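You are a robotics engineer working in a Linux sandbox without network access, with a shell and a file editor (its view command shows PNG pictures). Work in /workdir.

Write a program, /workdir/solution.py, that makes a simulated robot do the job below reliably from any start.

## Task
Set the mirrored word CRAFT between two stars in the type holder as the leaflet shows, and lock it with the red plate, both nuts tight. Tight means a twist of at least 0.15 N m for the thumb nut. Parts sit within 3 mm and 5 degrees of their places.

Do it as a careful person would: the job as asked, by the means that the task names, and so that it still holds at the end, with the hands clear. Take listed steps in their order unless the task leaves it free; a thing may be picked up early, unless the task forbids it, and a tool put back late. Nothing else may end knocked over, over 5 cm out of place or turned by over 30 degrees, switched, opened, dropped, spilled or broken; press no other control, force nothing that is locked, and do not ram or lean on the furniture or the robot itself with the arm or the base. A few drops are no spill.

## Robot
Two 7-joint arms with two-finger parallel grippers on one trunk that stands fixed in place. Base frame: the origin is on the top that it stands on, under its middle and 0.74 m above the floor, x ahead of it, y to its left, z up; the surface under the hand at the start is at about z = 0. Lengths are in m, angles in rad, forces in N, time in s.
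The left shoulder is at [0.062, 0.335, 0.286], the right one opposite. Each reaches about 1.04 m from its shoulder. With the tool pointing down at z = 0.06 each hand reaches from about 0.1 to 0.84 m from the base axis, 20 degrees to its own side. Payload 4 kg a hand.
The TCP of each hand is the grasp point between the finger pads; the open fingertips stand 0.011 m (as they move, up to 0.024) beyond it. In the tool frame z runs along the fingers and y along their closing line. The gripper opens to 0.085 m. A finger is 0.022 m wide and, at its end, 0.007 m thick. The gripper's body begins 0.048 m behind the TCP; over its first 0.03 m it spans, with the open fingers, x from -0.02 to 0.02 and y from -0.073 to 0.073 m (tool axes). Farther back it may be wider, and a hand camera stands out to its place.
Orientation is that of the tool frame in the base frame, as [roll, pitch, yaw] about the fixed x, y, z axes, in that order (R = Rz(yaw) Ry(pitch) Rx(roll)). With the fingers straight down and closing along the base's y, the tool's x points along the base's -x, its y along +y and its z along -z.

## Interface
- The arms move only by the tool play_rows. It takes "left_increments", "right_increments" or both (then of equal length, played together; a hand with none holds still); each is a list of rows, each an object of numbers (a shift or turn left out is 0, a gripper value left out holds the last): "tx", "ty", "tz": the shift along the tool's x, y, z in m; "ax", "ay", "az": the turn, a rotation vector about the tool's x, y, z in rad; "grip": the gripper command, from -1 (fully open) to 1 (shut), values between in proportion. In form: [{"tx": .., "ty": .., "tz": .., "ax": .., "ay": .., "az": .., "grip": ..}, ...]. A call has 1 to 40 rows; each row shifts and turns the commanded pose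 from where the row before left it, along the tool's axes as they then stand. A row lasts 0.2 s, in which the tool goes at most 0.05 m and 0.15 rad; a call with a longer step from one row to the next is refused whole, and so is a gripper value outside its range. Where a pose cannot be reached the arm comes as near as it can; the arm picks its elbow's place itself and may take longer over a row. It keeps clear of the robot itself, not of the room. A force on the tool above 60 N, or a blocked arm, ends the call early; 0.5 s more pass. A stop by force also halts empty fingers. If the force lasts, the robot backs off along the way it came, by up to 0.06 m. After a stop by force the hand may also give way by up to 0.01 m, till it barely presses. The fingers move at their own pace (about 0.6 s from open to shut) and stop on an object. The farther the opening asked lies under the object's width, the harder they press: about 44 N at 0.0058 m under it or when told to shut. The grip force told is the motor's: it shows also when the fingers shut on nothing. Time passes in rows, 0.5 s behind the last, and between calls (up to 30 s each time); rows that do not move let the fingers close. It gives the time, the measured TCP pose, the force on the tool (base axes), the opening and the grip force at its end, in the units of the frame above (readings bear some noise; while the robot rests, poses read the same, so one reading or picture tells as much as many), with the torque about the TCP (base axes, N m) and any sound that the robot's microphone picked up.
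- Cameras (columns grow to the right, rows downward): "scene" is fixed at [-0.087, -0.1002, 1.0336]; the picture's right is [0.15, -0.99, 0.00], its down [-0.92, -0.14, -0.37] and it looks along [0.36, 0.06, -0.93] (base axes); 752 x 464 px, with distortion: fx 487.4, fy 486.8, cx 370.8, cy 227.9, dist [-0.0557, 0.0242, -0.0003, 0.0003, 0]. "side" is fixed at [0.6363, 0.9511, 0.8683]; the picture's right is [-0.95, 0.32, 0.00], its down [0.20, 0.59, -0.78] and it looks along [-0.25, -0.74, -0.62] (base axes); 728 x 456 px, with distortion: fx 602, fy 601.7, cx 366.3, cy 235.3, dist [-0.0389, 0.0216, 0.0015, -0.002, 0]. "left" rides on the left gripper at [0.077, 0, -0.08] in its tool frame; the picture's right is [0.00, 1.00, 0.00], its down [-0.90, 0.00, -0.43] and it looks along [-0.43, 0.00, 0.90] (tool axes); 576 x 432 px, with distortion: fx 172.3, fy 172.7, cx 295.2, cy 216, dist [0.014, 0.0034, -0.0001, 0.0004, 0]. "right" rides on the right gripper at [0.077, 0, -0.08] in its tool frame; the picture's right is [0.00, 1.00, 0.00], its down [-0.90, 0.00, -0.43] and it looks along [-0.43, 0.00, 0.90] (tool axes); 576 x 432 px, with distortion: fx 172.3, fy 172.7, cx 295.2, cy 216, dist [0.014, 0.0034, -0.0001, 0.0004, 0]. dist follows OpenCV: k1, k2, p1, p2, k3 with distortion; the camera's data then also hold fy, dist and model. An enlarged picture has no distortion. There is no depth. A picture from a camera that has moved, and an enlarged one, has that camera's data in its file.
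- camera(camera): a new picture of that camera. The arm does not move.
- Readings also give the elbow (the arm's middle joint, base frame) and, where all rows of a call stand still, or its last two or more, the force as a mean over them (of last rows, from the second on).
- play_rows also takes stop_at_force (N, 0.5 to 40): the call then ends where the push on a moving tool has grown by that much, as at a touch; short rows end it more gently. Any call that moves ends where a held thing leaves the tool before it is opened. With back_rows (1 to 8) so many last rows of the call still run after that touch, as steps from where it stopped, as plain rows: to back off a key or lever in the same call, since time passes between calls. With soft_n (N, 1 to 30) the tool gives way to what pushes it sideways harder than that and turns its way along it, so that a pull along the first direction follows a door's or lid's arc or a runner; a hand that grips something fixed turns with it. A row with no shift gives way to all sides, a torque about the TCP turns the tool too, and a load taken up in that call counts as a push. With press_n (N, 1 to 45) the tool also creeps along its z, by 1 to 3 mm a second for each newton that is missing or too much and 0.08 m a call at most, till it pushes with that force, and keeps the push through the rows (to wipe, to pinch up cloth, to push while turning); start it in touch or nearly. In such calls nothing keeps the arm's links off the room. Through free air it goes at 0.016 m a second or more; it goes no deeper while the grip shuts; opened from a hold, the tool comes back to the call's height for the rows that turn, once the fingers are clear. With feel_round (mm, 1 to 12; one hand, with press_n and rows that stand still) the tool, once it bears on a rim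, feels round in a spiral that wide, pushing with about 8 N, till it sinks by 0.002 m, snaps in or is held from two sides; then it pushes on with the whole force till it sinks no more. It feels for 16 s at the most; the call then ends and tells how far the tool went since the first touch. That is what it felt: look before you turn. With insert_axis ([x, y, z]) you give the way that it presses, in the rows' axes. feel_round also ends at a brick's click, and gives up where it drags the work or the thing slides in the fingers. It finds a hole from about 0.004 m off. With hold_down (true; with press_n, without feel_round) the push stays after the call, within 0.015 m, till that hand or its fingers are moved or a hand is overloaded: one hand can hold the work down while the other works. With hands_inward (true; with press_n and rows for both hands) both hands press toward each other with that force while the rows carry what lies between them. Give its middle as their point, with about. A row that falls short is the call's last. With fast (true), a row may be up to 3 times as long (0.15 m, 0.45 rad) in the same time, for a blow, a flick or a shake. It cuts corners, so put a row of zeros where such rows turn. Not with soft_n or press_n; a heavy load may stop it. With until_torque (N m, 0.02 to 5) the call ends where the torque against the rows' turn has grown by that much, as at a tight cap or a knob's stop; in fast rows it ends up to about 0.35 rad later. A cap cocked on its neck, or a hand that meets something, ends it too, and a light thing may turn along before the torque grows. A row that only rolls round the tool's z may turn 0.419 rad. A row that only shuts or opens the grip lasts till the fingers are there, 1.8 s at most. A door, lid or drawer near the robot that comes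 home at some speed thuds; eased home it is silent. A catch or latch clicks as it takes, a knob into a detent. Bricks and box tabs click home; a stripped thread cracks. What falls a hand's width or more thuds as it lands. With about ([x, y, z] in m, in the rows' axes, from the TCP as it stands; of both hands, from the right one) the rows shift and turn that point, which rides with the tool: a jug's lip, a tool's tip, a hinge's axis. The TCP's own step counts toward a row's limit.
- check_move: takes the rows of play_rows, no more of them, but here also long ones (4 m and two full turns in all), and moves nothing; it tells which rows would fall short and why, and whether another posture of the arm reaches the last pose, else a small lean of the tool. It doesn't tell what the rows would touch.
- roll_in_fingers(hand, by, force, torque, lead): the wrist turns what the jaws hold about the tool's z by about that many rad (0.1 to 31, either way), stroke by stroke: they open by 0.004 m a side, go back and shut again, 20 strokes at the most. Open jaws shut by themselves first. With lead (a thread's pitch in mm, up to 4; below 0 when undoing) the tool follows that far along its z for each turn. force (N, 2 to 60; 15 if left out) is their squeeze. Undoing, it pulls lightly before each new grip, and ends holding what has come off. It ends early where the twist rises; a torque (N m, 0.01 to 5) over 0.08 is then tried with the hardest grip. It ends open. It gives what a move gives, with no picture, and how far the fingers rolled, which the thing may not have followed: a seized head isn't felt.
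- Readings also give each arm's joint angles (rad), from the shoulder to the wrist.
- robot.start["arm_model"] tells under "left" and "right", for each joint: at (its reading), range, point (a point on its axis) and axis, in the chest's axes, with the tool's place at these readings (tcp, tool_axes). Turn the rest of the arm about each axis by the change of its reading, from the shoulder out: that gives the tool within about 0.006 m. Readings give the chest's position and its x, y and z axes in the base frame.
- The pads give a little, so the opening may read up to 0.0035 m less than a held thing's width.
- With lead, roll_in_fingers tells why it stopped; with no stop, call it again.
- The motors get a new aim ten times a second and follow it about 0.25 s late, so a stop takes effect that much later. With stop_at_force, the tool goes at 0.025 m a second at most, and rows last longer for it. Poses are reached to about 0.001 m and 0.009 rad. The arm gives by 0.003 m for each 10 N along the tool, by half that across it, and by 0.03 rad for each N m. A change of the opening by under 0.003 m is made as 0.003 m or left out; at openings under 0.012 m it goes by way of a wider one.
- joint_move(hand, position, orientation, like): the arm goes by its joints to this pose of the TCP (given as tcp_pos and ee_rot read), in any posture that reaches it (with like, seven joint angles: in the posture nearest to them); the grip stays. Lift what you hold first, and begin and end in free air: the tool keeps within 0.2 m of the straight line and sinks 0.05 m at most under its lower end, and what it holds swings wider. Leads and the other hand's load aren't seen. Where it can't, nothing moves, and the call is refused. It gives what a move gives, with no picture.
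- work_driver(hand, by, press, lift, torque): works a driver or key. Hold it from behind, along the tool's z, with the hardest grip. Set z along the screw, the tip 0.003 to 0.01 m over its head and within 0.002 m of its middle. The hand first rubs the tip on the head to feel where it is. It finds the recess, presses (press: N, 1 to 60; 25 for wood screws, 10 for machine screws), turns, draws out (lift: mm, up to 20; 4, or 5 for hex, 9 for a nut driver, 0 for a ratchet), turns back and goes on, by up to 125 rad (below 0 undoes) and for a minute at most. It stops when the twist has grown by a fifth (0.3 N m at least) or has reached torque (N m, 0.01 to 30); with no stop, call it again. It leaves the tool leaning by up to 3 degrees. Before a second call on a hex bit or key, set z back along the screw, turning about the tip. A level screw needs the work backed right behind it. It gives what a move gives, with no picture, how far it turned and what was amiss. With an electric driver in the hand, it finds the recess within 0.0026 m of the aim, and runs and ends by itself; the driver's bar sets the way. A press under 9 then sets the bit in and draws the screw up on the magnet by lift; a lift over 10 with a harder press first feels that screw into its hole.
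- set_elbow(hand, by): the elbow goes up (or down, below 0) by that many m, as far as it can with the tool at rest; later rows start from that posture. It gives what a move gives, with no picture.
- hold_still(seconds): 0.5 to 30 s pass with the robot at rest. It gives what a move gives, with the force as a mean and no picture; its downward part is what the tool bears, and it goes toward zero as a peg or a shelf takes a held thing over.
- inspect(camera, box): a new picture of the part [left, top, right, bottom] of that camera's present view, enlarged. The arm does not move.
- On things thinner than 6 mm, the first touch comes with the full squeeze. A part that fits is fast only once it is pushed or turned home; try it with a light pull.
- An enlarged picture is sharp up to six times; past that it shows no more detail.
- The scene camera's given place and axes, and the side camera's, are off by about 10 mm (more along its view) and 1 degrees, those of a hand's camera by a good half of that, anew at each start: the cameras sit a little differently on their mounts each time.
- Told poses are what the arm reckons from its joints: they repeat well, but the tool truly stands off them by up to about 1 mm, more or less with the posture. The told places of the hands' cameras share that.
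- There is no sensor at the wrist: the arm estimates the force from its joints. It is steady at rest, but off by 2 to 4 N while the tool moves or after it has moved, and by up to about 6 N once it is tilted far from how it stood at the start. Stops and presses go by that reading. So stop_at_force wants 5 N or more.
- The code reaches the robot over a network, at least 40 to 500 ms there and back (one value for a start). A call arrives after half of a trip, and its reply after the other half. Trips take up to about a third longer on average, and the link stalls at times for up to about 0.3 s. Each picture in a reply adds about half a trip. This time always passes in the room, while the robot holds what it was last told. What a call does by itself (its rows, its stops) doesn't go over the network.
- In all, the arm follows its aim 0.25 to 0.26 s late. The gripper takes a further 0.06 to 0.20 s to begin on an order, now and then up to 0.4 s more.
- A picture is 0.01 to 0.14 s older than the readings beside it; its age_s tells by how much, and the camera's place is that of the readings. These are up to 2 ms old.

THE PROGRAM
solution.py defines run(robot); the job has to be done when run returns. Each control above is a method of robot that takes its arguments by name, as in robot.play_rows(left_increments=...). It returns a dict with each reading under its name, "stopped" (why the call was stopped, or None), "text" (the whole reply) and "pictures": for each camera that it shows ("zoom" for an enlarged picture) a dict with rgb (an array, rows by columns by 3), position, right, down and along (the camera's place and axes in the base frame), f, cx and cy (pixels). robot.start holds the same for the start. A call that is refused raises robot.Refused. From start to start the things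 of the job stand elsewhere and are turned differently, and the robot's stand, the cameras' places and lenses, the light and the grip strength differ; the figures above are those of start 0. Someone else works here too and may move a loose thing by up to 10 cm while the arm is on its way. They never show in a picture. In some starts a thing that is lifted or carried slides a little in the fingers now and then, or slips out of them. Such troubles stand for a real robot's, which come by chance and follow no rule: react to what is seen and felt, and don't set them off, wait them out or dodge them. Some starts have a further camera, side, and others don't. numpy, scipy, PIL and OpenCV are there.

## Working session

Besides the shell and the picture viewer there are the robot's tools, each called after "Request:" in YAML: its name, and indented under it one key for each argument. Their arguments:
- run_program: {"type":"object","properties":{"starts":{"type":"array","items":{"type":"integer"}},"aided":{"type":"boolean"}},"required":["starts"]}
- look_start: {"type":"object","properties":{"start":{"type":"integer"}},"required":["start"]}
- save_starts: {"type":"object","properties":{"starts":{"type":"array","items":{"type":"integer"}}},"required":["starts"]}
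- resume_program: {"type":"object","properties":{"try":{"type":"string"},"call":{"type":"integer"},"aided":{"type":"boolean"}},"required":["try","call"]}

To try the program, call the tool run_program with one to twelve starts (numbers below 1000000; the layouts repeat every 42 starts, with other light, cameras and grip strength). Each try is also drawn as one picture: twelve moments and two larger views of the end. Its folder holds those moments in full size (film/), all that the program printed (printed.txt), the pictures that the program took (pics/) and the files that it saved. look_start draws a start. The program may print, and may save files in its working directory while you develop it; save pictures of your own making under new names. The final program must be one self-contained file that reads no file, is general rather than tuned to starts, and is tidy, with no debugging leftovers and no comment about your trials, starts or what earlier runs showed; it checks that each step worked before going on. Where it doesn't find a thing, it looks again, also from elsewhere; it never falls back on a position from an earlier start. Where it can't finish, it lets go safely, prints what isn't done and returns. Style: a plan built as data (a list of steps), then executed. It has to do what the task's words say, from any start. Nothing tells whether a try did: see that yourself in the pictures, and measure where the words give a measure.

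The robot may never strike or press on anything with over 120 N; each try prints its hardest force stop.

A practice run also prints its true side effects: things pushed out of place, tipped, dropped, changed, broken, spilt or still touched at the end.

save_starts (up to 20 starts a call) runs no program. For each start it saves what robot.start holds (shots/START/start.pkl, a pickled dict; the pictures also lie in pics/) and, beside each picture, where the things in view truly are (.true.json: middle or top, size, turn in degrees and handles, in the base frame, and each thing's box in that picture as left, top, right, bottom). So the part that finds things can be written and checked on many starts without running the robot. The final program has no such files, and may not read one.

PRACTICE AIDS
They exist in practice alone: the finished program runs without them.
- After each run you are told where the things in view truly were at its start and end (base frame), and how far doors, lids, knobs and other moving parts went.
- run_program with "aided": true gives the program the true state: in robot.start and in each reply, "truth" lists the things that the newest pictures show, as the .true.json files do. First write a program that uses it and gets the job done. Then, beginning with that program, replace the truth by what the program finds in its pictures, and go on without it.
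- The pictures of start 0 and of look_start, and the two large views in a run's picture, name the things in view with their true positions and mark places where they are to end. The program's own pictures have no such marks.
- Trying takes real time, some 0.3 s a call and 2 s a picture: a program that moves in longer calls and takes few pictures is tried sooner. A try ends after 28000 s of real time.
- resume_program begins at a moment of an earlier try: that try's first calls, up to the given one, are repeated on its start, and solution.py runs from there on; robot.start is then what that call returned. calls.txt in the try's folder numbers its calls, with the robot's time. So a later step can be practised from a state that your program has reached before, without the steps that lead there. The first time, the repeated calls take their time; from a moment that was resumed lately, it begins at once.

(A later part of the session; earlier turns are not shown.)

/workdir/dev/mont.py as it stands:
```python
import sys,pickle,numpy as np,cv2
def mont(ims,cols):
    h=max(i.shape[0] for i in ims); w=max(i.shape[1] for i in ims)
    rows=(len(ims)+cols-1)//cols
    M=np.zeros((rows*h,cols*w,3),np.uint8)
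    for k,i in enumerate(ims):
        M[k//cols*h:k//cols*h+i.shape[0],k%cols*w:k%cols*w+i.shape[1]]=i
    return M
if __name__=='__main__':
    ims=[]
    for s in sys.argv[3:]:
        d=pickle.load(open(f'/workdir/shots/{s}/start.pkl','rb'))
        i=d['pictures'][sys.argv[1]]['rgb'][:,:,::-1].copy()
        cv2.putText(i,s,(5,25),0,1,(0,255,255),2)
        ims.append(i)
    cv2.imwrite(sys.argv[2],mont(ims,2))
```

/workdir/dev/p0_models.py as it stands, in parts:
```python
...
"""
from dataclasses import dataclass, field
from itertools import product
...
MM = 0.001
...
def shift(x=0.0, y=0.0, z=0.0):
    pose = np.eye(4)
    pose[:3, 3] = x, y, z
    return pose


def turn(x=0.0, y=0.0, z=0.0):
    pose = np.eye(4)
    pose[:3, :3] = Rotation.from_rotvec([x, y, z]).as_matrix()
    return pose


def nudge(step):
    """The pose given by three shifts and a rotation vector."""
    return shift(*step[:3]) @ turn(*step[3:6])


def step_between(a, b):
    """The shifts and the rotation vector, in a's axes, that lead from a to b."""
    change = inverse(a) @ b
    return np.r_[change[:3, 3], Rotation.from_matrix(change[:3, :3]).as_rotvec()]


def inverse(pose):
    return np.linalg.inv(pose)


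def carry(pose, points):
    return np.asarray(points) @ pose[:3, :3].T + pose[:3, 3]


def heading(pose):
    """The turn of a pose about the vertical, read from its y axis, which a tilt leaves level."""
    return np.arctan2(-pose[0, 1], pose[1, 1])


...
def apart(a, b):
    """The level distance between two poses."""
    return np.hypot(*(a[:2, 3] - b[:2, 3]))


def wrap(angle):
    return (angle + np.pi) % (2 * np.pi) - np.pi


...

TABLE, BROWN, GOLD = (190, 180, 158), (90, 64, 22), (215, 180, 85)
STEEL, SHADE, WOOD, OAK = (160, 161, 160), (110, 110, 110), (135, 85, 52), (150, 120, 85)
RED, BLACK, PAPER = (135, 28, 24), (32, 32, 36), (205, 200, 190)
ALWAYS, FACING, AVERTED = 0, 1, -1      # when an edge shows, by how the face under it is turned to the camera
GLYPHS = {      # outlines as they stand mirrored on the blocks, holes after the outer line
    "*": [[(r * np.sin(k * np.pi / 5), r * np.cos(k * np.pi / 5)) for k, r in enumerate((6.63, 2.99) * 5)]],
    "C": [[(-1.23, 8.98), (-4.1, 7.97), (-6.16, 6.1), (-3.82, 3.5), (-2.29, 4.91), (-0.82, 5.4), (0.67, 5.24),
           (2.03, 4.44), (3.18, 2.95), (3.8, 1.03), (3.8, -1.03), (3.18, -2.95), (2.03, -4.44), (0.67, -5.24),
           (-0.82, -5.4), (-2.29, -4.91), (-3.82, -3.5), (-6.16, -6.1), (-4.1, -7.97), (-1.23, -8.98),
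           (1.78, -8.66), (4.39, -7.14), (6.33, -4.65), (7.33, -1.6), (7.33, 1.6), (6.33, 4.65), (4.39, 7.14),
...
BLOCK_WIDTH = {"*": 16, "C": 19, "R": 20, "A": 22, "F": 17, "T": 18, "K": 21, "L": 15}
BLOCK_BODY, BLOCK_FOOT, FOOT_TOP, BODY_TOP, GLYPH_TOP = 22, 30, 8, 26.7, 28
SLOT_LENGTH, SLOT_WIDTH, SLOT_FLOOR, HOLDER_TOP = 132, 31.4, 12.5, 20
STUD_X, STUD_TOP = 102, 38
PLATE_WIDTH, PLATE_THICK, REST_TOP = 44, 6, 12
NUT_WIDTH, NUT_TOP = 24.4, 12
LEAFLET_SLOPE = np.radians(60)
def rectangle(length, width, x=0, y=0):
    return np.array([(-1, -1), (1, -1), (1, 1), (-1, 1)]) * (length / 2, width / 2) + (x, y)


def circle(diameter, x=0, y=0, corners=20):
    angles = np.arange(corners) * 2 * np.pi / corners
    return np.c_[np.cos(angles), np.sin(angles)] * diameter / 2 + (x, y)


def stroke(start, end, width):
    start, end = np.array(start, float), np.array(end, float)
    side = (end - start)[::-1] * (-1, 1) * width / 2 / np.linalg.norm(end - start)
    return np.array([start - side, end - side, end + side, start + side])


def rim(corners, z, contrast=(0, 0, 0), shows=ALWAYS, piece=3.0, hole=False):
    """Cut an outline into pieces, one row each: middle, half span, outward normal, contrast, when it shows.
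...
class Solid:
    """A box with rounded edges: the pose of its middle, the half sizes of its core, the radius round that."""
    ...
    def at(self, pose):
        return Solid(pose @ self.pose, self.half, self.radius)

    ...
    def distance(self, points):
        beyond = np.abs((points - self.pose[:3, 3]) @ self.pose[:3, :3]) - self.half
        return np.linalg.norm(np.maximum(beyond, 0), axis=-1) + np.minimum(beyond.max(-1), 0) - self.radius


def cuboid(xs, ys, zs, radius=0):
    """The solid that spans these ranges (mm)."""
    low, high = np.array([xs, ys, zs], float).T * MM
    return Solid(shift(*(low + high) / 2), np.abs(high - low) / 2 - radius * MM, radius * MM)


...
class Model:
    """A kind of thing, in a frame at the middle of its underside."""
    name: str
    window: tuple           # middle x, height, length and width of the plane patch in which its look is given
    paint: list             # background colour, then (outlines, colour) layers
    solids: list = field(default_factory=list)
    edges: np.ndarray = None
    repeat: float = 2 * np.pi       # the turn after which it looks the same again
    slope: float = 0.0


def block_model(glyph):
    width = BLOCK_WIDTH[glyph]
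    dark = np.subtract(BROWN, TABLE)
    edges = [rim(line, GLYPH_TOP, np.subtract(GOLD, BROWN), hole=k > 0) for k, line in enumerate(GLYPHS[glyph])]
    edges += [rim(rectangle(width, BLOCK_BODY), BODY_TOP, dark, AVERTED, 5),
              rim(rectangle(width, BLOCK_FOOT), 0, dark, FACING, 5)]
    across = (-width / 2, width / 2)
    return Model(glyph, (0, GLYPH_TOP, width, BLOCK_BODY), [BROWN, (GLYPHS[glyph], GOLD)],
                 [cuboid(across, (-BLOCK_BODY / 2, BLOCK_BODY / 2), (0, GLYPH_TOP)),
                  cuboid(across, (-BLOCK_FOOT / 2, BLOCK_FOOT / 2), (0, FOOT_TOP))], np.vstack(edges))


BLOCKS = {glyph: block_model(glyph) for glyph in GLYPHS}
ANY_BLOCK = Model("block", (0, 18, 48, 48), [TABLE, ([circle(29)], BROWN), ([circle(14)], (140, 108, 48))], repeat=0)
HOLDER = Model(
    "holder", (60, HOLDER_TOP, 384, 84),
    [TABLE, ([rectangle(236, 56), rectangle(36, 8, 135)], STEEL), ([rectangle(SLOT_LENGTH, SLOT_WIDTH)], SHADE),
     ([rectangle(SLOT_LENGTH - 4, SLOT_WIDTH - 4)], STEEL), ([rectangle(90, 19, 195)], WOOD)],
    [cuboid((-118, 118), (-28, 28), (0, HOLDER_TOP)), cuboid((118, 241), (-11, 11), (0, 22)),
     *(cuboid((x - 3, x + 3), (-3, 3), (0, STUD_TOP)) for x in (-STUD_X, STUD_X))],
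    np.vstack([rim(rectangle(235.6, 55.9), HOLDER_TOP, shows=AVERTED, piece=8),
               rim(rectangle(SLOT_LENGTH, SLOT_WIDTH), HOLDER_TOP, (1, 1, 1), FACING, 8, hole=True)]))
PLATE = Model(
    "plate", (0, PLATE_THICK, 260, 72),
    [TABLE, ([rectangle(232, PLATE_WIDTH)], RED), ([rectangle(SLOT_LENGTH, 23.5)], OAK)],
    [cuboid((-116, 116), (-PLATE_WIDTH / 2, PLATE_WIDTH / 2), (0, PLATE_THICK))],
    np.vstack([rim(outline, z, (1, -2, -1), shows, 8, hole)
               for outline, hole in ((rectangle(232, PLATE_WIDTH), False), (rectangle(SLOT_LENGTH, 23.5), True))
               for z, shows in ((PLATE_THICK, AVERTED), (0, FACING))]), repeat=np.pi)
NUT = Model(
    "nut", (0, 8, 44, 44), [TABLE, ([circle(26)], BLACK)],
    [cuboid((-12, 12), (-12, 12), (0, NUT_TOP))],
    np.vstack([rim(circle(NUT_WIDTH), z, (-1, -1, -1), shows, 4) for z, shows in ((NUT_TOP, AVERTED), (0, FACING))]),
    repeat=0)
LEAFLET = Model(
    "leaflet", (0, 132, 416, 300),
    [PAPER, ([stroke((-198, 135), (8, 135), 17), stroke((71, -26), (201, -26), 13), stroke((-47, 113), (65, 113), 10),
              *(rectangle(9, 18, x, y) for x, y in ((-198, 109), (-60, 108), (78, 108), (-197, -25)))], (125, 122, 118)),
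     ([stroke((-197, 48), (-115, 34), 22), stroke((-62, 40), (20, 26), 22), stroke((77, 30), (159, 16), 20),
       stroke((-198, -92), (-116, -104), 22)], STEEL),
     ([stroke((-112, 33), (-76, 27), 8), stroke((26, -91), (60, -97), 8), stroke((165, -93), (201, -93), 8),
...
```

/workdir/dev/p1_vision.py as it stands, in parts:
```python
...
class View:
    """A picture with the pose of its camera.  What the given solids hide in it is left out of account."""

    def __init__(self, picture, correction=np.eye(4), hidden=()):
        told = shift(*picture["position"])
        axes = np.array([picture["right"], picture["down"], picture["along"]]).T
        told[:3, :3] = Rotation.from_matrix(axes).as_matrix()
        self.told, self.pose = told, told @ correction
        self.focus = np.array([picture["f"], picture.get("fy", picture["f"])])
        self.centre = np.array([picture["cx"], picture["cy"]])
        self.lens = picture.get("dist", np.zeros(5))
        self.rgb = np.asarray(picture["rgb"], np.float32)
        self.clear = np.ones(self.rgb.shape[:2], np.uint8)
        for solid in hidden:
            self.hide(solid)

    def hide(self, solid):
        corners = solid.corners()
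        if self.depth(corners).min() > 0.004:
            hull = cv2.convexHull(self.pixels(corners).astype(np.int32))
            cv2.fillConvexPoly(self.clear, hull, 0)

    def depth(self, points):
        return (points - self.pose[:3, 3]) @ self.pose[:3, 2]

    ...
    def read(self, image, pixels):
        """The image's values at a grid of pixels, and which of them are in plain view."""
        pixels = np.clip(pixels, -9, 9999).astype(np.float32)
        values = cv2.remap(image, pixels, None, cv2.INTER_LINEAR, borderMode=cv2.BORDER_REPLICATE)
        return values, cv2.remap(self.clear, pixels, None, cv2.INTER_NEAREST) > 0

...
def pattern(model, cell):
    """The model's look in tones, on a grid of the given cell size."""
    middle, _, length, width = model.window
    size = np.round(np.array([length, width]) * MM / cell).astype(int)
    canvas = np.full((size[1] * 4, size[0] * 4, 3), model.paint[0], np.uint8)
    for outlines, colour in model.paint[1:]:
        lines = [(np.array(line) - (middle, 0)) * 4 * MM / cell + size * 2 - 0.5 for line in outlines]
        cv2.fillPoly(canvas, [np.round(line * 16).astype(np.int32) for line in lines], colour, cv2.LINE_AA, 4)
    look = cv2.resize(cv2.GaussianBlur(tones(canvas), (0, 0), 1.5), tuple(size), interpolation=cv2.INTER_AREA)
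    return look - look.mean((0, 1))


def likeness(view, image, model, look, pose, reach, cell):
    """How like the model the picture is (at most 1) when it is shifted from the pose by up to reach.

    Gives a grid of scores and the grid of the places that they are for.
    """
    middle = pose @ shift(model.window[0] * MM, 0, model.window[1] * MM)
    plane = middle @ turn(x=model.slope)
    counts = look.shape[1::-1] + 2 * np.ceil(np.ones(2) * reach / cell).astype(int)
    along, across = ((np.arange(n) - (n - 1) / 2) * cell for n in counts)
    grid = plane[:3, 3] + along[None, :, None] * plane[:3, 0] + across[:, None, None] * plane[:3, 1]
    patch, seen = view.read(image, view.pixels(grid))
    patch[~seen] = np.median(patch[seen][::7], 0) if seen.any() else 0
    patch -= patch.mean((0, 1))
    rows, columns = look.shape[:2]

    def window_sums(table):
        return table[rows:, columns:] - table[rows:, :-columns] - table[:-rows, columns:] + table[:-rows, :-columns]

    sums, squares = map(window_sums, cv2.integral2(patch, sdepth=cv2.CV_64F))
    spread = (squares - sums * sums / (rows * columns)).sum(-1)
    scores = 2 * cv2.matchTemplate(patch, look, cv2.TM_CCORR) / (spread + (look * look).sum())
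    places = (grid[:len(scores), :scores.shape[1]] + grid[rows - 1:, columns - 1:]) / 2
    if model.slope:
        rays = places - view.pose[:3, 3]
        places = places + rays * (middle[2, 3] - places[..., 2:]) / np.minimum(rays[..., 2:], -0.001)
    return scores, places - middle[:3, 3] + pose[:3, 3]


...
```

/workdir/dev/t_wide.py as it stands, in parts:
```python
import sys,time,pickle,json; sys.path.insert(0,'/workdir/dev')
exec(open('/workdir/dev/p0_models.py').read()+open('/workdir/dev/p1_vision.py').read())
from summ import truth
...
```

View /workdir/v/a.png

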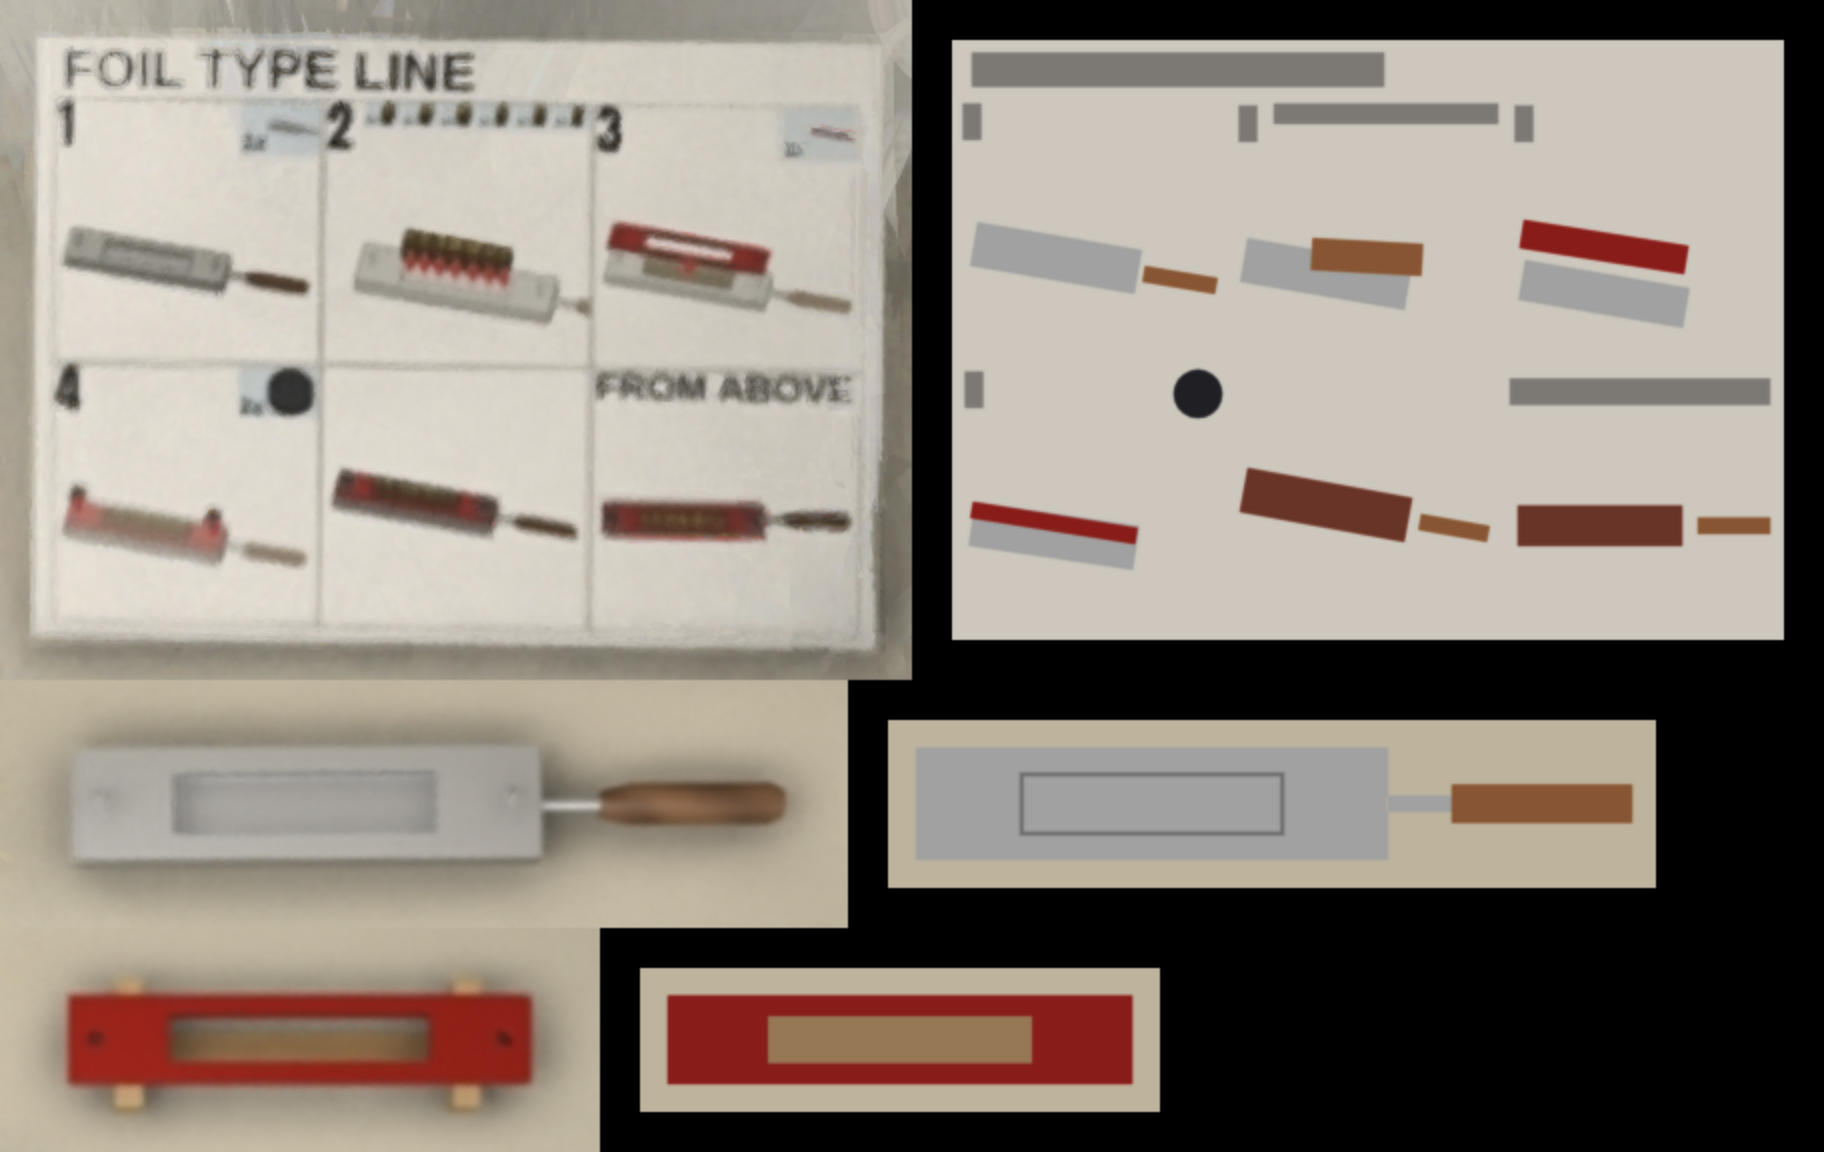

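```bash
cd /workdir; python3 - <<'E'
import re
s=open('dev/p0_models.py').read()
i=s.index('def block_model')
s=s[:i]+'''def block_model(glyph):
    width = BLOCK_WIDTH[glyph]
    dark = np.subtract(BROWN, TABLE)
    edges = [rim(line, GLYPH_TOP, np.subtract(GOLD, BROWN), hole=k > 0) for k, line in enumerate(GLYPHS[glyph])]
    edges += [rim(rectangle(width, BLOCK_BODY), BODY_TOP, dark, AVERTED, 5),
              rim(rectangle(width, BLOCK_FOOT), 0, dark, FACING, 5)]
    across = (-width / 2, width / 2)
    return Model(glyph, (0, GLYPH_TOP, width, BLOCK_BODY),
                 [([rectangle(width + 1, BLOCK_FOOT)], BROWN), (GLYPHS[glyph], GOLD)],
                 [cuboid(across, (-BLOCK_BODY / 2, BLOCK_BODY / 2), (0, GLYPH_TOP)),
                  cuboid(across, (-BLOCK_FOOT / 2, BLOCK_FOOT / 2), (0, FOOT_TOP))], np.vstack(edges))


BLOCKS = {glyph: block_model(glyph) for glyph in GLYPHS}
SPOT = Model(
    "small thing", (0, 18, 48, 48), [([circle(29)], BROWN), ([circle(14)], (140, 108, 48))],
    [cuboid((-15, 15), (-15, 15), (0, 30))], repeat=0)
HOLDER = Model(
    "holder", (60, HOLDER_TOP, 384, 84),
    [([rectangle(248, 68), rectangle(126, 30, 184)], (160, 153, 136)), ([rectangle(236, 56)], STEEL),
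     ([rectangle(36, 6, 135)], STEEL), ([rectangle(SLOT_LENGTH, SLOT_WIDTH)], SHADE),
     ([rectangle(SLOT_LENGTH - 4, SLOT_WIDTH - 4)], STEEL), ([rectangle(92, 20, 193)], WOOD)],
    [cuboid((-118, 118), (-28, 28), (0, HOLDER_TOP)), cuboid((118, 241), (-11, 11), (0, 22)),
     *(cuboid((x - 3, x + 3), (-3, 3), (0, STUD_TOP)) for x in (-STUD_X, STUD_X))],
    np.vstack([rim(rectangle(235.6, 55.9), HOLDER_TOP, piece=8),
               rim(rectangle(SLOT_LENGTH, SLOT_WIDTH), HOLDER_TOP, (1, 1, 1), FACING, 8, hole=True)]))
PLATE_LINES = [rectangle(232, PLATE_WIDTH), rectangle(SLOT_LENGTH, 23.5)]
PLATE = Model(
    "plate", (0, PLATE_THICK, 260, 72), [(PLATE_LINES, RED)],
    [cuboid((-116, 116), (-PLATE_WIDTH / 2, PLATE_WIDTH / 2), (0, PLATE_THICK))],
    np.vstack([rim(line, z, (1, -2, -1), shows, 8, hole=k > 0) for k, line in enumerate(PLATE_LINES)
               for z, shows in ((PLATE_THICK, AVERTED), (0, FACING))]), repeat=np.pi)
NUT = Model(
    "nut", (0, 8, 44, 44), [([circle(26)], BLACK)], [cuboid((-12, 12), (-12, 12), (0, NUT_TOP))],
    np.vstack([rim(circle(NUT_WIDTH), z, (-1, -1, -1), shows, 4) for z, shows in ((NUT_TOP, AVERTED), (0, FACING))]),
    repeat=0)
LEAFLET = Model(
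    "leaflet", (0, 132, 412, 292),
    [([rectangle(430, 310)], (215, 210, 198)),
     ([stroke((-196, 134), (8, 134), 17), stroke((70, -22), (198, -22), 13), stroke((-38, 113), (64, 113), 10),
       stroke((-194, 46), (-113, 31), 21)], (140, 137, 128)),
     ([stroke((-49, 38), (50, 20), 23), stroke((75, 39), (157, 25), 16), stroke((165, 24), (197, 20), 8),
       stroke((-106, -106), (-75, -111), 8)], (172, 166, 150)),
     ([stroke((-195, -90), (-115, -104), 22)], (170, 135, 118)),
     ([stroke((77, 54), (156, 41), 14), stroke((-26, 38), (27, 32), 9)], (150, 70, 65)),
     ([stroke((-60, -74), (20, -88), 20), stroke((73, -88), (155, -88), 19)], (95, 52, 44)),
     ([stroke((-105, 29), (-74, 25), 8), stroke((-26, 49), (28, 41), 13), stroke((29, -91), (60, -94), 8),
       stroke((163, -88), (197, -88), 8)], (80, 62, 44)),
     ([rectangle(9, 20, x, y) for x, y in ((-194, 105), (-58, 104), (76, 105), (-194, -26))], (85, 83, 78)),
     ([circle(24, -83, -27)], (52, 52, 50))],
    [Solid(shift(z=0.132) @ turn(x=LEAFLET_SLOPE), np.array([0.21, 0.153, 0.004])),
     cuboid((-210, 210), (-76, 117), (0, 10)), cuboid((-210, 210), (20, 90), (0, 160))], slope=LEAFLET_SLOPE)
WALL = cuboid((-2000, 2000), (190, 1000), (0, 2000))        # behind the leaflet, in the leaflet's frame
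'''
s=s.replace('''    paint: list             # background colour, then (outlines, colour) layers''','''    paint: list             # layers of (outlines, colour) on the table's colour''')
s=s.replace('''TABLE, BROWN, GOLD = (190, 180, 158), (90, 64, 22), (215, 180, 85)
STEEL, SHADE, WOOD, OAK = (160, 161, 160), (110, 110, 110), (135, 85, 52), (150, 120, 85)
RED, BLACK, PAPER = (135, 28, 24), (32, 32, 36), (205, 200, 190)''','''TABLE, BROWN, GOLD, RED = (186, 176, 154), (90, 64, 22), (215, 180, 85), (145, 35, 27)
STEEL, SHADE, WOOD, BLACK = (168, 165, 158), (135, 133, 128), (128, 92, 68), (36, 36, 38)''')
open('dev/p0_models.py','w').write(s)

s=open('dev/p1_vision.py').read()
s=s.replace('''model.paint[0], np.uint8)
    for outlines, colour in model.paint[1:]:''','''TABLE, np.uint8)
    for outlines, colour in model.paint:''')
a=s.index('    patch[~seen] = np.median'); b=s.index('    places = (grid[:len')
s=s[:a]+'''    seen = seen.astype(np.float32)
    patch = (patch - patch.mean((0, 1))) * seen[..., None]
    rows, columns = look.shape[:2]

    def window_sums(values):
        table = cv2.integral(values, sdepth=cv2.CV_64F)
        return table[rows:, columns:] - table[rows:, :-columns] - table[:-rows, columns:] + table[:-rows, :-columns]

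    def weighed_by(weights):
        return cv2.matchTemplate(seen, np.ascontiguousarray(weights), cv2.TM_CCORR)

    count = np.maximum(window_sums(seen), 1)
    patch_sum, look_sum = window_sums(patch), np.dstack([weighed_by(look[..., k]) for k in range(3)])
    common = cv2.matchTemplate(patch, look, cv2.TM_CCORR) - (patch_sum * look_sum).sum(-1) / count
    patch_spread = window_sums((patch * patch).sum(-1)) - (patch_sum * patch_sum).sum(-1) / count
    look_spread = weighed_by((look * look).sum(-1)) - (look_sum * look_sum).sum(-1) / count
    scores = 2 * common / (patch_spread + np.maximum(look_spread, 0.7 * (look * look).sum()))
'''+s[b:]
s=s.replace('''    def hide(self, solid):
        corners = solid.corners()
        if self.depth(corners).min() > 0.004:
            hull = cv2.convexHull(self.pixels(corners).astype(np.int32))
            cv2.fillConvexPoly(self.clear, hull, 0)
''','''    def without(self, solids):
        """The same view with what these solids hide left out of account."""
        view = copy(self)
        view.clear = self.clear.copy()
        for corners in (solid.corners() for solid in solids):
            if self.depth(corners).min() > 0.004:
                cv2.fillConvexPoly(view.clear, cv2.convexHull(self.pixels(corners).astype(np.int32)), 0)
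        return view
''').replace('''        for solid in hidden:
            self.hide(solid)
''','').replace('''    """A picture with the pose of its camera.  What the given solids hide in it is left out of account."""

    def __init__(self, picture, correction=np.eye(4), hidden=()):''','''    """A picture with the pose of its camera."""

    def __init__(self, picture, correction=np.eye(4)):''')
open('dev/p1_vision.py','w').write(s)
s=open('dev/p0_models.py').read()
s=s.replace('from dataclasses import dataclass, field','from copy import copy\nfrom dataclasses import dataclass, field, replace')
open('dev/p0_models.py','w').write(s)
E
cat > dev/p2_arm.py <<'E'


# ---------------------------------------------------------------- moving

DOWN = turn(x=np.pi)
UPPER_ARM, FOREARM, WRIST_TO_TCP = 0.4208, 0.3143, 0.3095
FULL_OPENING = 0.085
CAMERA = shift(0.077, 0, -0.0814) @ turn(y=np.radians(-25.5)) @ turn(z=np.pi / 2)      # in the tool frame
TRUNK = [cuboid((-48, 48), (-48, 48), (-50, 100), 45), cuboid((-100, 97), (-28, 28), (95, 122)),
         cuboid((-42, 2), (-20, 26), (0, 760), 20), cuboid((-130, 70), (-130, 130), (700, 900))]
TABLE_TOP = cuboid((-2000, 2000), (-2000, 2000), (-100, 0))


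class Setback(Exception):
    """Something did not go as planned; the step may be tried afresh."""


def tool_pose(x, y, z, yaw, lean=0.0):
    """The fingers pointing down, the camera's side heading along yaw and raised by lean."""
    return shift(x, y, z) @ turn(z=yaw) @ turn(y=-lean) @ DOWN


def raised(pose, by):
    return shift(z=by) @ pose


def fingertip(opening):
    """How far the fingertips stand beyond the TCP."""
    return np.sqrt(0.0573 ** 2 - (opening / 2 - 0.0054) ** 2) - 0.0331


def rod(start, end, radius):
    along = end - start
    pose = shift(*(start + end) / 2)
    pose[:3, :3] = Rotation.align_vectors([along], [(0, 0, 1)])[0].as_matrix()
    return Solid(pose, np.array([0, 0, np.linalg.norm(along) / 2]), radius)


def gripper_solids(opening):
    """The parts of the gripper that its own camera sees, in the tool frame."""
    inner, tip = opening / 2 / MM, fingertip(opening) / MM
    solids = [cuboid((-22, 22), (-40, 40), (-85, -45))]
    for side in (-1, 1):
        solids += [cuboid((-12, 12), (side * inner, side * (inner + 16)), (tip - 42, tip + 1)),
                   cuboid((-21, 21), (side * min(inner, 10 + inner / 2), side * (inner + 36)), (-85, tip - 37))]
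    return solids


def hand_balls(opening):
    """Balls (x, y, z, radius) that cover fingers, gripper, camera and wrist, in the tool frame."""
    inner, tip = opening / 2 / MM, fingertip(opening) / MM
    balls = [(0, 0, -80, 44), (0, 0, -120, 44), (77, 0, -85, 27), (-45, 0, -95, 24), (55, 0, -135, 40),
             (0, 0, -170, 46), (0, 0, -215, 46), (0, 0, -260, 46), (0, 0, -310, 56)]
    for side in (-1, 1):
        balls += [(x, side * (inner + 4), tip - 4, 4.5) for x in (-7, 0, 7)]
        balls += [(0, side * (inner + 7), tip - 22, 12), (0, side * (inner + 12), tip - 52, 22)]
    return np.array(balls) * MM


def load_balls(solid):
    """Balls that cover a solid, in rows along its length."""
    radius = solid.half.min()
    ranges = [np.linspace(radius - half, half - radius, int(np.ceil(half / 0.012))) for half in solid.half]
    centres = carry(solid.pose, list(product(*ranges)))
    return np.c_[centres, np.full(len(centres), radius)]


class Arm:
    """One arm with its gripper and camera.

    Ways are planned in postures: the wrist's distance and bearing from the shoulder, the height of
    the TCP, the tool's turn from that bearing, and its lean.
    """

    def __init__(self, cell, side):
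        self.cell, self.side = cell, side
        self.outward = 1 if side == "left" else -1
        self.shoulder = np.array([0.06, 0.33 * self.outward, 0.286])
        self.column = rod(self.shoulder * (1, 1, 0), self.shoulder, 0.05)
        self.correction = np.eye(4)     # from the told pose of the camera to its true one
        self.calibrated = False
        self.load = None                # the thing in the fingers
        self.hold = None                # its pose in the tool frame

    def reading(self, name):
        return self.cell.readings[f"{self.side}_{name}"]

    @property
    def pose(self):
        pose = shift(*self.reading("tcp_pos"))
        pose[:3, :3] = Rotation.from_euler("xyz", self.reading("ee_rot")).as_matrix()
        return pose

    @property
    def opening(self):
        return self.reading("grip_width")

    def solids(self, posture=None):
        """The arm as it stands, or would stand in a posture."""
        pose, elbow = self.pose, np.array(self.reading("elbow"))
        if posture is not None:
            (pose,), (elbow,), _ = self.chain(posture[None])
        wrist, palm, eye = carry(pose, [(0, 0, -WRIST_TO_TCP), (0, 0, -0.05), (0.065, 0, -0.1)])
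        return [self.column, rod(self.shoulder, elbow, 0.06), rod(elbow, wrist, 0.055), rod(wrist, palm, 0.05),
                rod(palm, eye, 0.045), cuboid((-22, 22), (-75, 75), (-80, 24)).at(pose)]

    # -- reckoning

    def posture(self, pose):
        out = carry(pose, (0, 0, -WRIST_TO_TCP))[:2] - self.shoulder[:2]
        bearing = np.arctan2(out[1], out[0])
        return np.array([np.hypot(*out), bearing, pose[2, 3], wrap(heading(pose @ DOWN) - bearing),
                         np.arctan2(pose[2, 0], -pose[2, 2])])

    def chain(self, postures):
        """Tool poses, elbows and wrists for rows of postures, with the elbow up."""
        radius, bearing, height, spin, lean = postures.T
        poses = np.tile(np.eye(4), (len(postures), 1, 1))
        poses[:, :3, :3] = Rotation.from_euler("ZY", np.c_[bearing + spin, -lean]).as_matrix() @ DOWN[:3, :3]
        out, up = np.c_[np.cos(bearing), np.sin(bearing), 0 * bearing], np.array([0, 0, 1])
        rise = height + WRIST_TO_TCP * np.cos(lean) - self.shoulder[2]
        wrists = self.shoulder + out * radius[:, None] + up * rise[:, None]
        poses[:, :3, 3] = wrists + WRIST_TO_TCP * poses[:, :3, 2]
        span = np.hypot(radius, rise)
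        bend = (UPPER_ARM ** 2 + span ** 2 - FOREARM ** 2) / (2 * UPPER_ARM * span)
        slope = (np.arctan2(rise, radius) + np.arccos(np.clip(bend, -1, 1)))[:, None]
        return poses, self.shoulder + UPPER_ARM * (out * np.cos(slope) + up * np.sin(slope)), wrists

    def slack(self, postures, solids, balls):
        """For each posture: what is left of the arm's limits, and its distance from each solid."""
        poses, elbows, wrists = self.chain(postures)
        span = np.linalg.norm(wrists - self.shoulder, axis=1)
        forearm = np.einsum("nij,ni->nj", poses[:, :3, :3], wrists - elbows) / FOREARM     # in the tool frame
        roll = wrap(np.arctan2(forearm[:, 1], -forearm[:, 0] + 1e-9) - np.pi + postures[:, 3]) - postures[:, 3]
        limits = np.c_[span - 0.255, 0.727 - span, forearm[:, 2] + 0.37, (0.97 - forearm[:, 2]) * 0.1,
                       (2.75 - np.abs(roll)) * 0.1, (2.6 - np.abs(postures[:, 1])) * 0.1]
        hand = np.einsum("nij,bj->nbi", poses[:, :3, :3], balls[:, :3]) + poses[:, None, :3, 3]
        links = [elbows + share * (end - elbows) for end in (wrists, self.shoulder) for share in (0.15, 0.4, 0.65)]
        centres, radii = np.hstack([hand, np.stack(links, 1)]), np.r_[balls[:, 3], [0.05] * len(links)]
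        return limits, np.array([(solid.distance(centres) - radii).min(1) for solid in solids]).T

    def balls(self, opening, load=None, hold=None):
        carried = [load_balls(load.model.solids[0].at(hold))] if load else []
        return np.vstack([hand_balls(opening), *carried])

    def can_reach(self, poses, obstacles, balls):
        """Whether the arm can stand at all these poses, half as far from each obstacle as is wanted on a way."""
        solids, berths = zip(*obstacles)
        limits, gaps = self.slack(np.array([self.posture(pose) for pose in poses]), solids, balls)
        return limits.min() >= 0 and (gaps >= np.array(berths) / 3).all()

    def ways(self, goal):
        """Free ways to the goal, the shortest first, each as finely spaced postures."""
        start, end = self.posture(self.pose), self.posture(goal)
        roll = self.reading("joint angles")[6]
        start[3] = wrap(start[3] + roll) - roll
        solids, berths = zip(*self.cell.obstacles(self), (TABLE_TOP, 0.02))
        balls = self.balls(self.opening, self.load, self.hold)
        wanted = np.r_[np.zeros(6), berths]
        allowed = np.minimum(wanted, np.hstack(self.slack(np.array([start, end]), solids, balls)).min(0)) - 0.001
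        low, high = np.minimum(start, end), np.maximum(start, end)
        low, high = low - (0.15, 0.4, 0, 0.8, 0.1), high + (0.15, 0.4, 0.3, 0.8, 0.1)
        random = np.random.default_rng(0)
        routes = [np.array([start, *random.uniform(low, high, (stops, 5)), end]) for stops in [0] + [1, 2] * 400]
        lengths = [np.linalg.norm(np.diff(route, axis=0) * (1, 0.5, 2, 0.12, 0.3), axis=1) for route in routes]
        for route, legs in sorted(zip(routes, lengths), key=lambda pair: pair[1].sum()):
            way = np.vstack([np.linspace(a, b, int(leg / 0.012) + 2) for a, b, leg in zip(route, route[1:], legs)])
            if (np.hstack(self.slack(way, solids, balls)) >= allowed).all():
                yield way

    # -- moving

    def rows(self, poses):
        """The rows that lead through the poses from where the tool is."""
        steps = (step_between(a, b) for a, b in zip([self.pose, *poses], poses))
        return [dict(zip(("tx", "ty", "tz", "ax", "ay", "az"), map(float, step))) for step in steps]

    def call(self, control, **arguments):
        """Use a control of the robot, keep its readings, and notice if the load has gone."""
        try:
            reply = getattr(self.cell.robot, control)(**arguments)
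        except self.cell.robot.Refused as refusal:
            raise Setback(f"the robot refused {control}: {refusal}") from refusal
        self.cell.readings.update(reply)
        if self.load:
            self.load.pose = self.pose @ self.hold
            if self.opening < 0.008:
                lost, self.load = self.load, None
                self.cell.forget(lost)
                raise Setback(f"the {lost.model.name} slipped out of the fingers")
        return reply

    def play(self, rows, **options):
        """Play rows; tells whether they were stopped."""
        return any(self.call("play_rows", **{f"{self.side}_increments": rows[k:k + 40]}, **options)["stopped"]
                   for k in range(0, len(rows), 40))

    def paced(self, way, goal):
        """Poses along a way, a row apart."""
        poses = self.chain(way)[0]
        shifts = np.linalg.norm(np.diff(poses[:, :3, 3], axis=0), axis=1)
        turns = np.hypot(np.diff(way[:, 1] + way[:, 3]), np.diff(way[:, 4]))
        effort = np.r_[0, np.cumsum(np.maximum(shifts / (0.022 if self.load else 0.045), turns / 0.125) + 1e-6)]
        marks = np.linspace(0, effort[-1], int(effort[-1]) + 2)[1:-1]
        postures = np.array([np.interp(marks, effort, column) for column in way.T]).T
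        return [*(self.chain(postures)[0] if len(marks) else []), goal]

    def travel(self, goal):
        """Go to the goal through free air."""
        for way, _ in zip(self.ways(goal), range(4)):
            poses = self.paced(way, goal)
            sample = poses[::-max(2, len(poses) // 39 + 1)][::-1]
            reply = self.cell.robot.check_move(**{f"{self.side}_increments": self.rows(sample)})
            if "fall short" not in reply["text"]:
                stopped = self.play(self.rows(poses))
                miss = np.abs(step_between(self.pose, goal))
                if stopped or miss[:3].max() > 0.008 or miss[3:].max() > 0.05:
                    raise Setback(f"the {self.side} arm did not get where it was sent")
                return
        raise Setback(f"the {self.side} arm finds no free way")

    def straight(self, goal, pace=0.015, **options):
        """Go to the goal in a straight line, pace m a row; tells whether it was stopped."""
        start, step = self.pose, step_between(self.pose, goal)
        count = int(max(np.linalg.norm(step[:3]) / pace, np.linalg.norm(step[3:]) / 0.1)) + 1
        return self.play(self.rows([start @ nudge(step * (k + 1) / count) for k in range(count)]), **options)

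    def settle(self, goal, tolerance):
        """Close in on the goal till it is met within the tolerances for the six parts of a step."""
        for _ in range(6):
            if (np.abs(step_between(self.pose, goal)) < tolerance).all():
                return
            self.straight(goal)

    def grip(self, opening):
        self.play([{"grip": float(np.clip(1 - 2 * opening / FULL_OPENING, -1, 1))}])

    # -- looking

    def look(self, points=None):
        """A view from the hand, enlarged on the points if any are given; None if they are out of its sight."""
        if points is None:
            picture = self.cell.robot.camera(camera=self.side)["pictures"][self.side]
        else:
            lens = View(self.cell.robot.start["pictures"][self.side])
            size = np.array(lens.rgb.shape[1::-1])
            pixels = lens.pixels(points, self.pose @ CAMERA @ self.correction)
            low, high = np.clip(pixels.min(0), 0, size), np.clip(pixels.max(0), 0, size)
            if (high - low).min() < 2:
                return None
            box = np.ceil(size * max(1 / 6, *(high - low) / size))
            corner = np.clip(np.round((low + high - box) / 2), 0, size - box)
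            picture = self.cell.robot.inspect(camera=self.side, box=[int(n) for n in (*corner, *corner + box)])
            picture = picture["pictures"]["zoom"]
        view = View(picture, self.correction)
        return view.without(solid.at(view.told @ inverse(CAMERA)) for solid in gripper_solids(self.opening))
E
cat > dev/t_mask.py <<'E'
import sys,time,pickle,json; sys.path.insert(0,'/workdir/dev')
exec(''.join(open(f'/workdir/dev/{p}.py').read() for p in('p0_models','p1_vision','p2_arm')))
from mont import mont
from types import SimpleNamespace as NS
np.set_printoptions(precision=4,suppress=True,linewidth=170)
L8=pickle.load(open('/workdir/runs/008_start0/log.pkl','rb')); L9=pickle.load(open('/workdir/runs/009_start0/log.pkl','rb'))
CAL=nudge(np.array([2.0778,2.3217,-8.3471,6.5782,-1.8332,12.1849])/1000)
ims=[]
def show(v): 
    im=v.rgb.copy(); im[v.clear==0]=im[v.clear==0]*0.7+(0,70,0); ims.append(im.clip(0,255).astype(np.uint8)[:,:,::-1])
for e in (L9[4],L9[0],L9[2],L8[6],L8[10]):
    v=View(e['pic'],CAL); tool=v.told@inverse(CAMERA)
    cell=NS(readings=e['read']); a=Arm(cell,'left'); b=Arm(cell,'right'); print(step_between(a.pose,tool))
    show(v.without([s.at(tool) for s in gripper_solids(a.opening)]+TRUNK+[a.column]+b.solids()))
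cell=NS(readings=L9[7]['read']); show(View(L9[7]['pic']).without(Arm(cell,'left').solids()+Arm(cell,'right').solids()+TRUNK))
cv2.imwrite('/workdir/v/a.png',mont(ims,3))
for s in range(0,46,5):
    d=pickle.load(open(f'/workdir/shots/{s}/start.pkl','rb'))
    for h in('left','right'):
        a=Arm(NS(readings=d),h); q=a.posture(a.pose); P,e,w=a.chain(q[None]); l,g=a.slack(q[None],TRUNK,hand_balls(0.08))
        print(s,h,q,np.abs(P[0]-a.pose).max().round(4),'elbow',e[0]-d[h+'_elbow'],'j6,j7',d[h+'_joint angles'][5:],np.arccos(l[0,2]-0.37).round(2),(2.75-l[0,4]*10).round(2))
E
python3 dev/t_mask.py
```

```text
[ 0.0002 -0.0003  0.0001  0.0009 -0.0001  0.0017]
[-0.0014  0.      0.0003 -0.0012  0.0002  0.0001]
[-0.0011  0.0002  0.0006 -0.0006 -0.0007 -0.0007]
[-0.0001  0.0003  0.0002  0.0004  0.0008 -0.0022]
[-0.0001  0.0003  0.0002  0.0004  0.0008 -0.0022]
0 left [ 0.5544 -0.5222  0.3063 -2.6188 -0.    ] 0.0006 elbow [-0.0296 -0.0429  0.0074] j6,j7 [1.539, 2.473] 1.52 2.62
0 right [ 0.3958 -0.2555  0.3184 -2.8845  0.    ] 0.0004 elbow [-0.0317 -0.0826  0.0121] j6,j7 [1.393, -2.576] 1.35 2.88
5 left [ 0.4175 -0.4523  0.2821 -2.6898  0.    ] 0.0004 elbow [-0.0453 -0.0729  0.0115] j6,j7 [1.288, 2.424] 1.25 2.69
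5 right [ 0.4069  0.4269  0.2756  2.7141 -0.001 ] 0.0016 elbow [-0.0365  0.0652  0.0088] j6,j7 [1.25, 2.484] 1.22 2.71
10 left [ 0.4151 -0.4448  0.2933 -2.6932  0.002 ] 0.0016 elbow [-0.0346 -0.0598  0.0082] j6,j7 [1.307, 2.485] 1.29 2.69
10 right [0.4208 0.1607 0.3084 2.9825 0.    ] 0.0004 elbow [-0.0724  0.1664  0.0579] j6,j7 [1.51, 2.407] 1.34 2.98
15 left [ 0.4531 -0.2543  0.2833 -2.8877  0.    ] 0.0004 elbow [-0.0412 -0.1009  0.0209] j6,j7 [1.356, 2.552] 1.29 2.89
15 right [0.4274 0.4778 0.2454 2.6642 0.    ] 0.0016 elbow [-0.0424  0.0684  0.0107] j6,j7 [1.185, 2.407] 1.15 2.66
20 left [0.5263 0.3877 0.2396 2.7555 0.002 ] 0.0006 elbow [-0.0521  0.0943  0.0253] j6,j7 [1.365, -2.381] 1.28 2.76
20 right [0.4681 0.8323 0.286  2.3109 0.    ] 0.0016 elbow [-0.0039  0.0031  0.0007] j6,j7 [1.319, 2.32] 1.32 2.31
25 left [ 0.3992 -0.407   0.3039 -2.733   0.    ] 0.0006 elbow [-0.0262 -0.0499  0.0047] j6,j7 [1.318, 2.571] 1.31 2.73
25 right [0.4312 0.1903 0.2853 2.9517 0.    ] 0.0004 elbow [-0.061   0.1477  0.0443] j6,j7 [1.41, 2.443] 1.28 2.95
30 left [ 0.4122 -0.1345  0.3115 -3.0077 -0.002 ] 0.0006 elbow [-0.0456 -0.1344  0.0331] j6,j7 [1.438, 2.564] 1.34 3.01
30 right [0.4253 0.471  0.3169 2.6711 0.    ] 0.0006 elbow [-0.0382  0.0603  0.008 ] j6,j7 [1.389, 2.461] 1.37 2.67
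35 left [ 0.3597 -0.306   0.3366 -2.8362  0.    ] 0.0004 elbow [-0.0236 -0.0574  0.0057] j6,j7 [1.4, 2.656] 1.39 2.84
35 right [ 0.4533  0.254   0.3064  2.886  -0.002 ] 0.0006 elbow [-0.0488  0.1106  0.0266] j6,j7 [1.44, 2.512] 1.36 2.89
40 left [ 0.4241 -0.4691  0.258  -2.6731  0.    ] 0.0004 elbow [-0.0417 -0.068   0.0103] j6,j7 [1.218, 2.423] 1.19 2.67
40 right [ 0.4217  0.4635  0.3093  2.6785 -0.002 ] 0.0016 elbow [-0.0375  0.0596  0.0086] j6,j7 [1.361, 2.47] 1.34 2.68
45 left [ 0.352  -0.285   0.3357 -2.855  -0.    ] 0.0006 elbow [-0.1193 -0.1732  0.0645] j6,j7 [1.576, 2.185] 1.38 2.85
45 right [0.4957 0.3707 0.2409 2.7703 0.    ] 0.0004 elbow [-0.0436  0.0865  0.0185] j6,j7 [1.281, 2.466] 1.23 2.77
```

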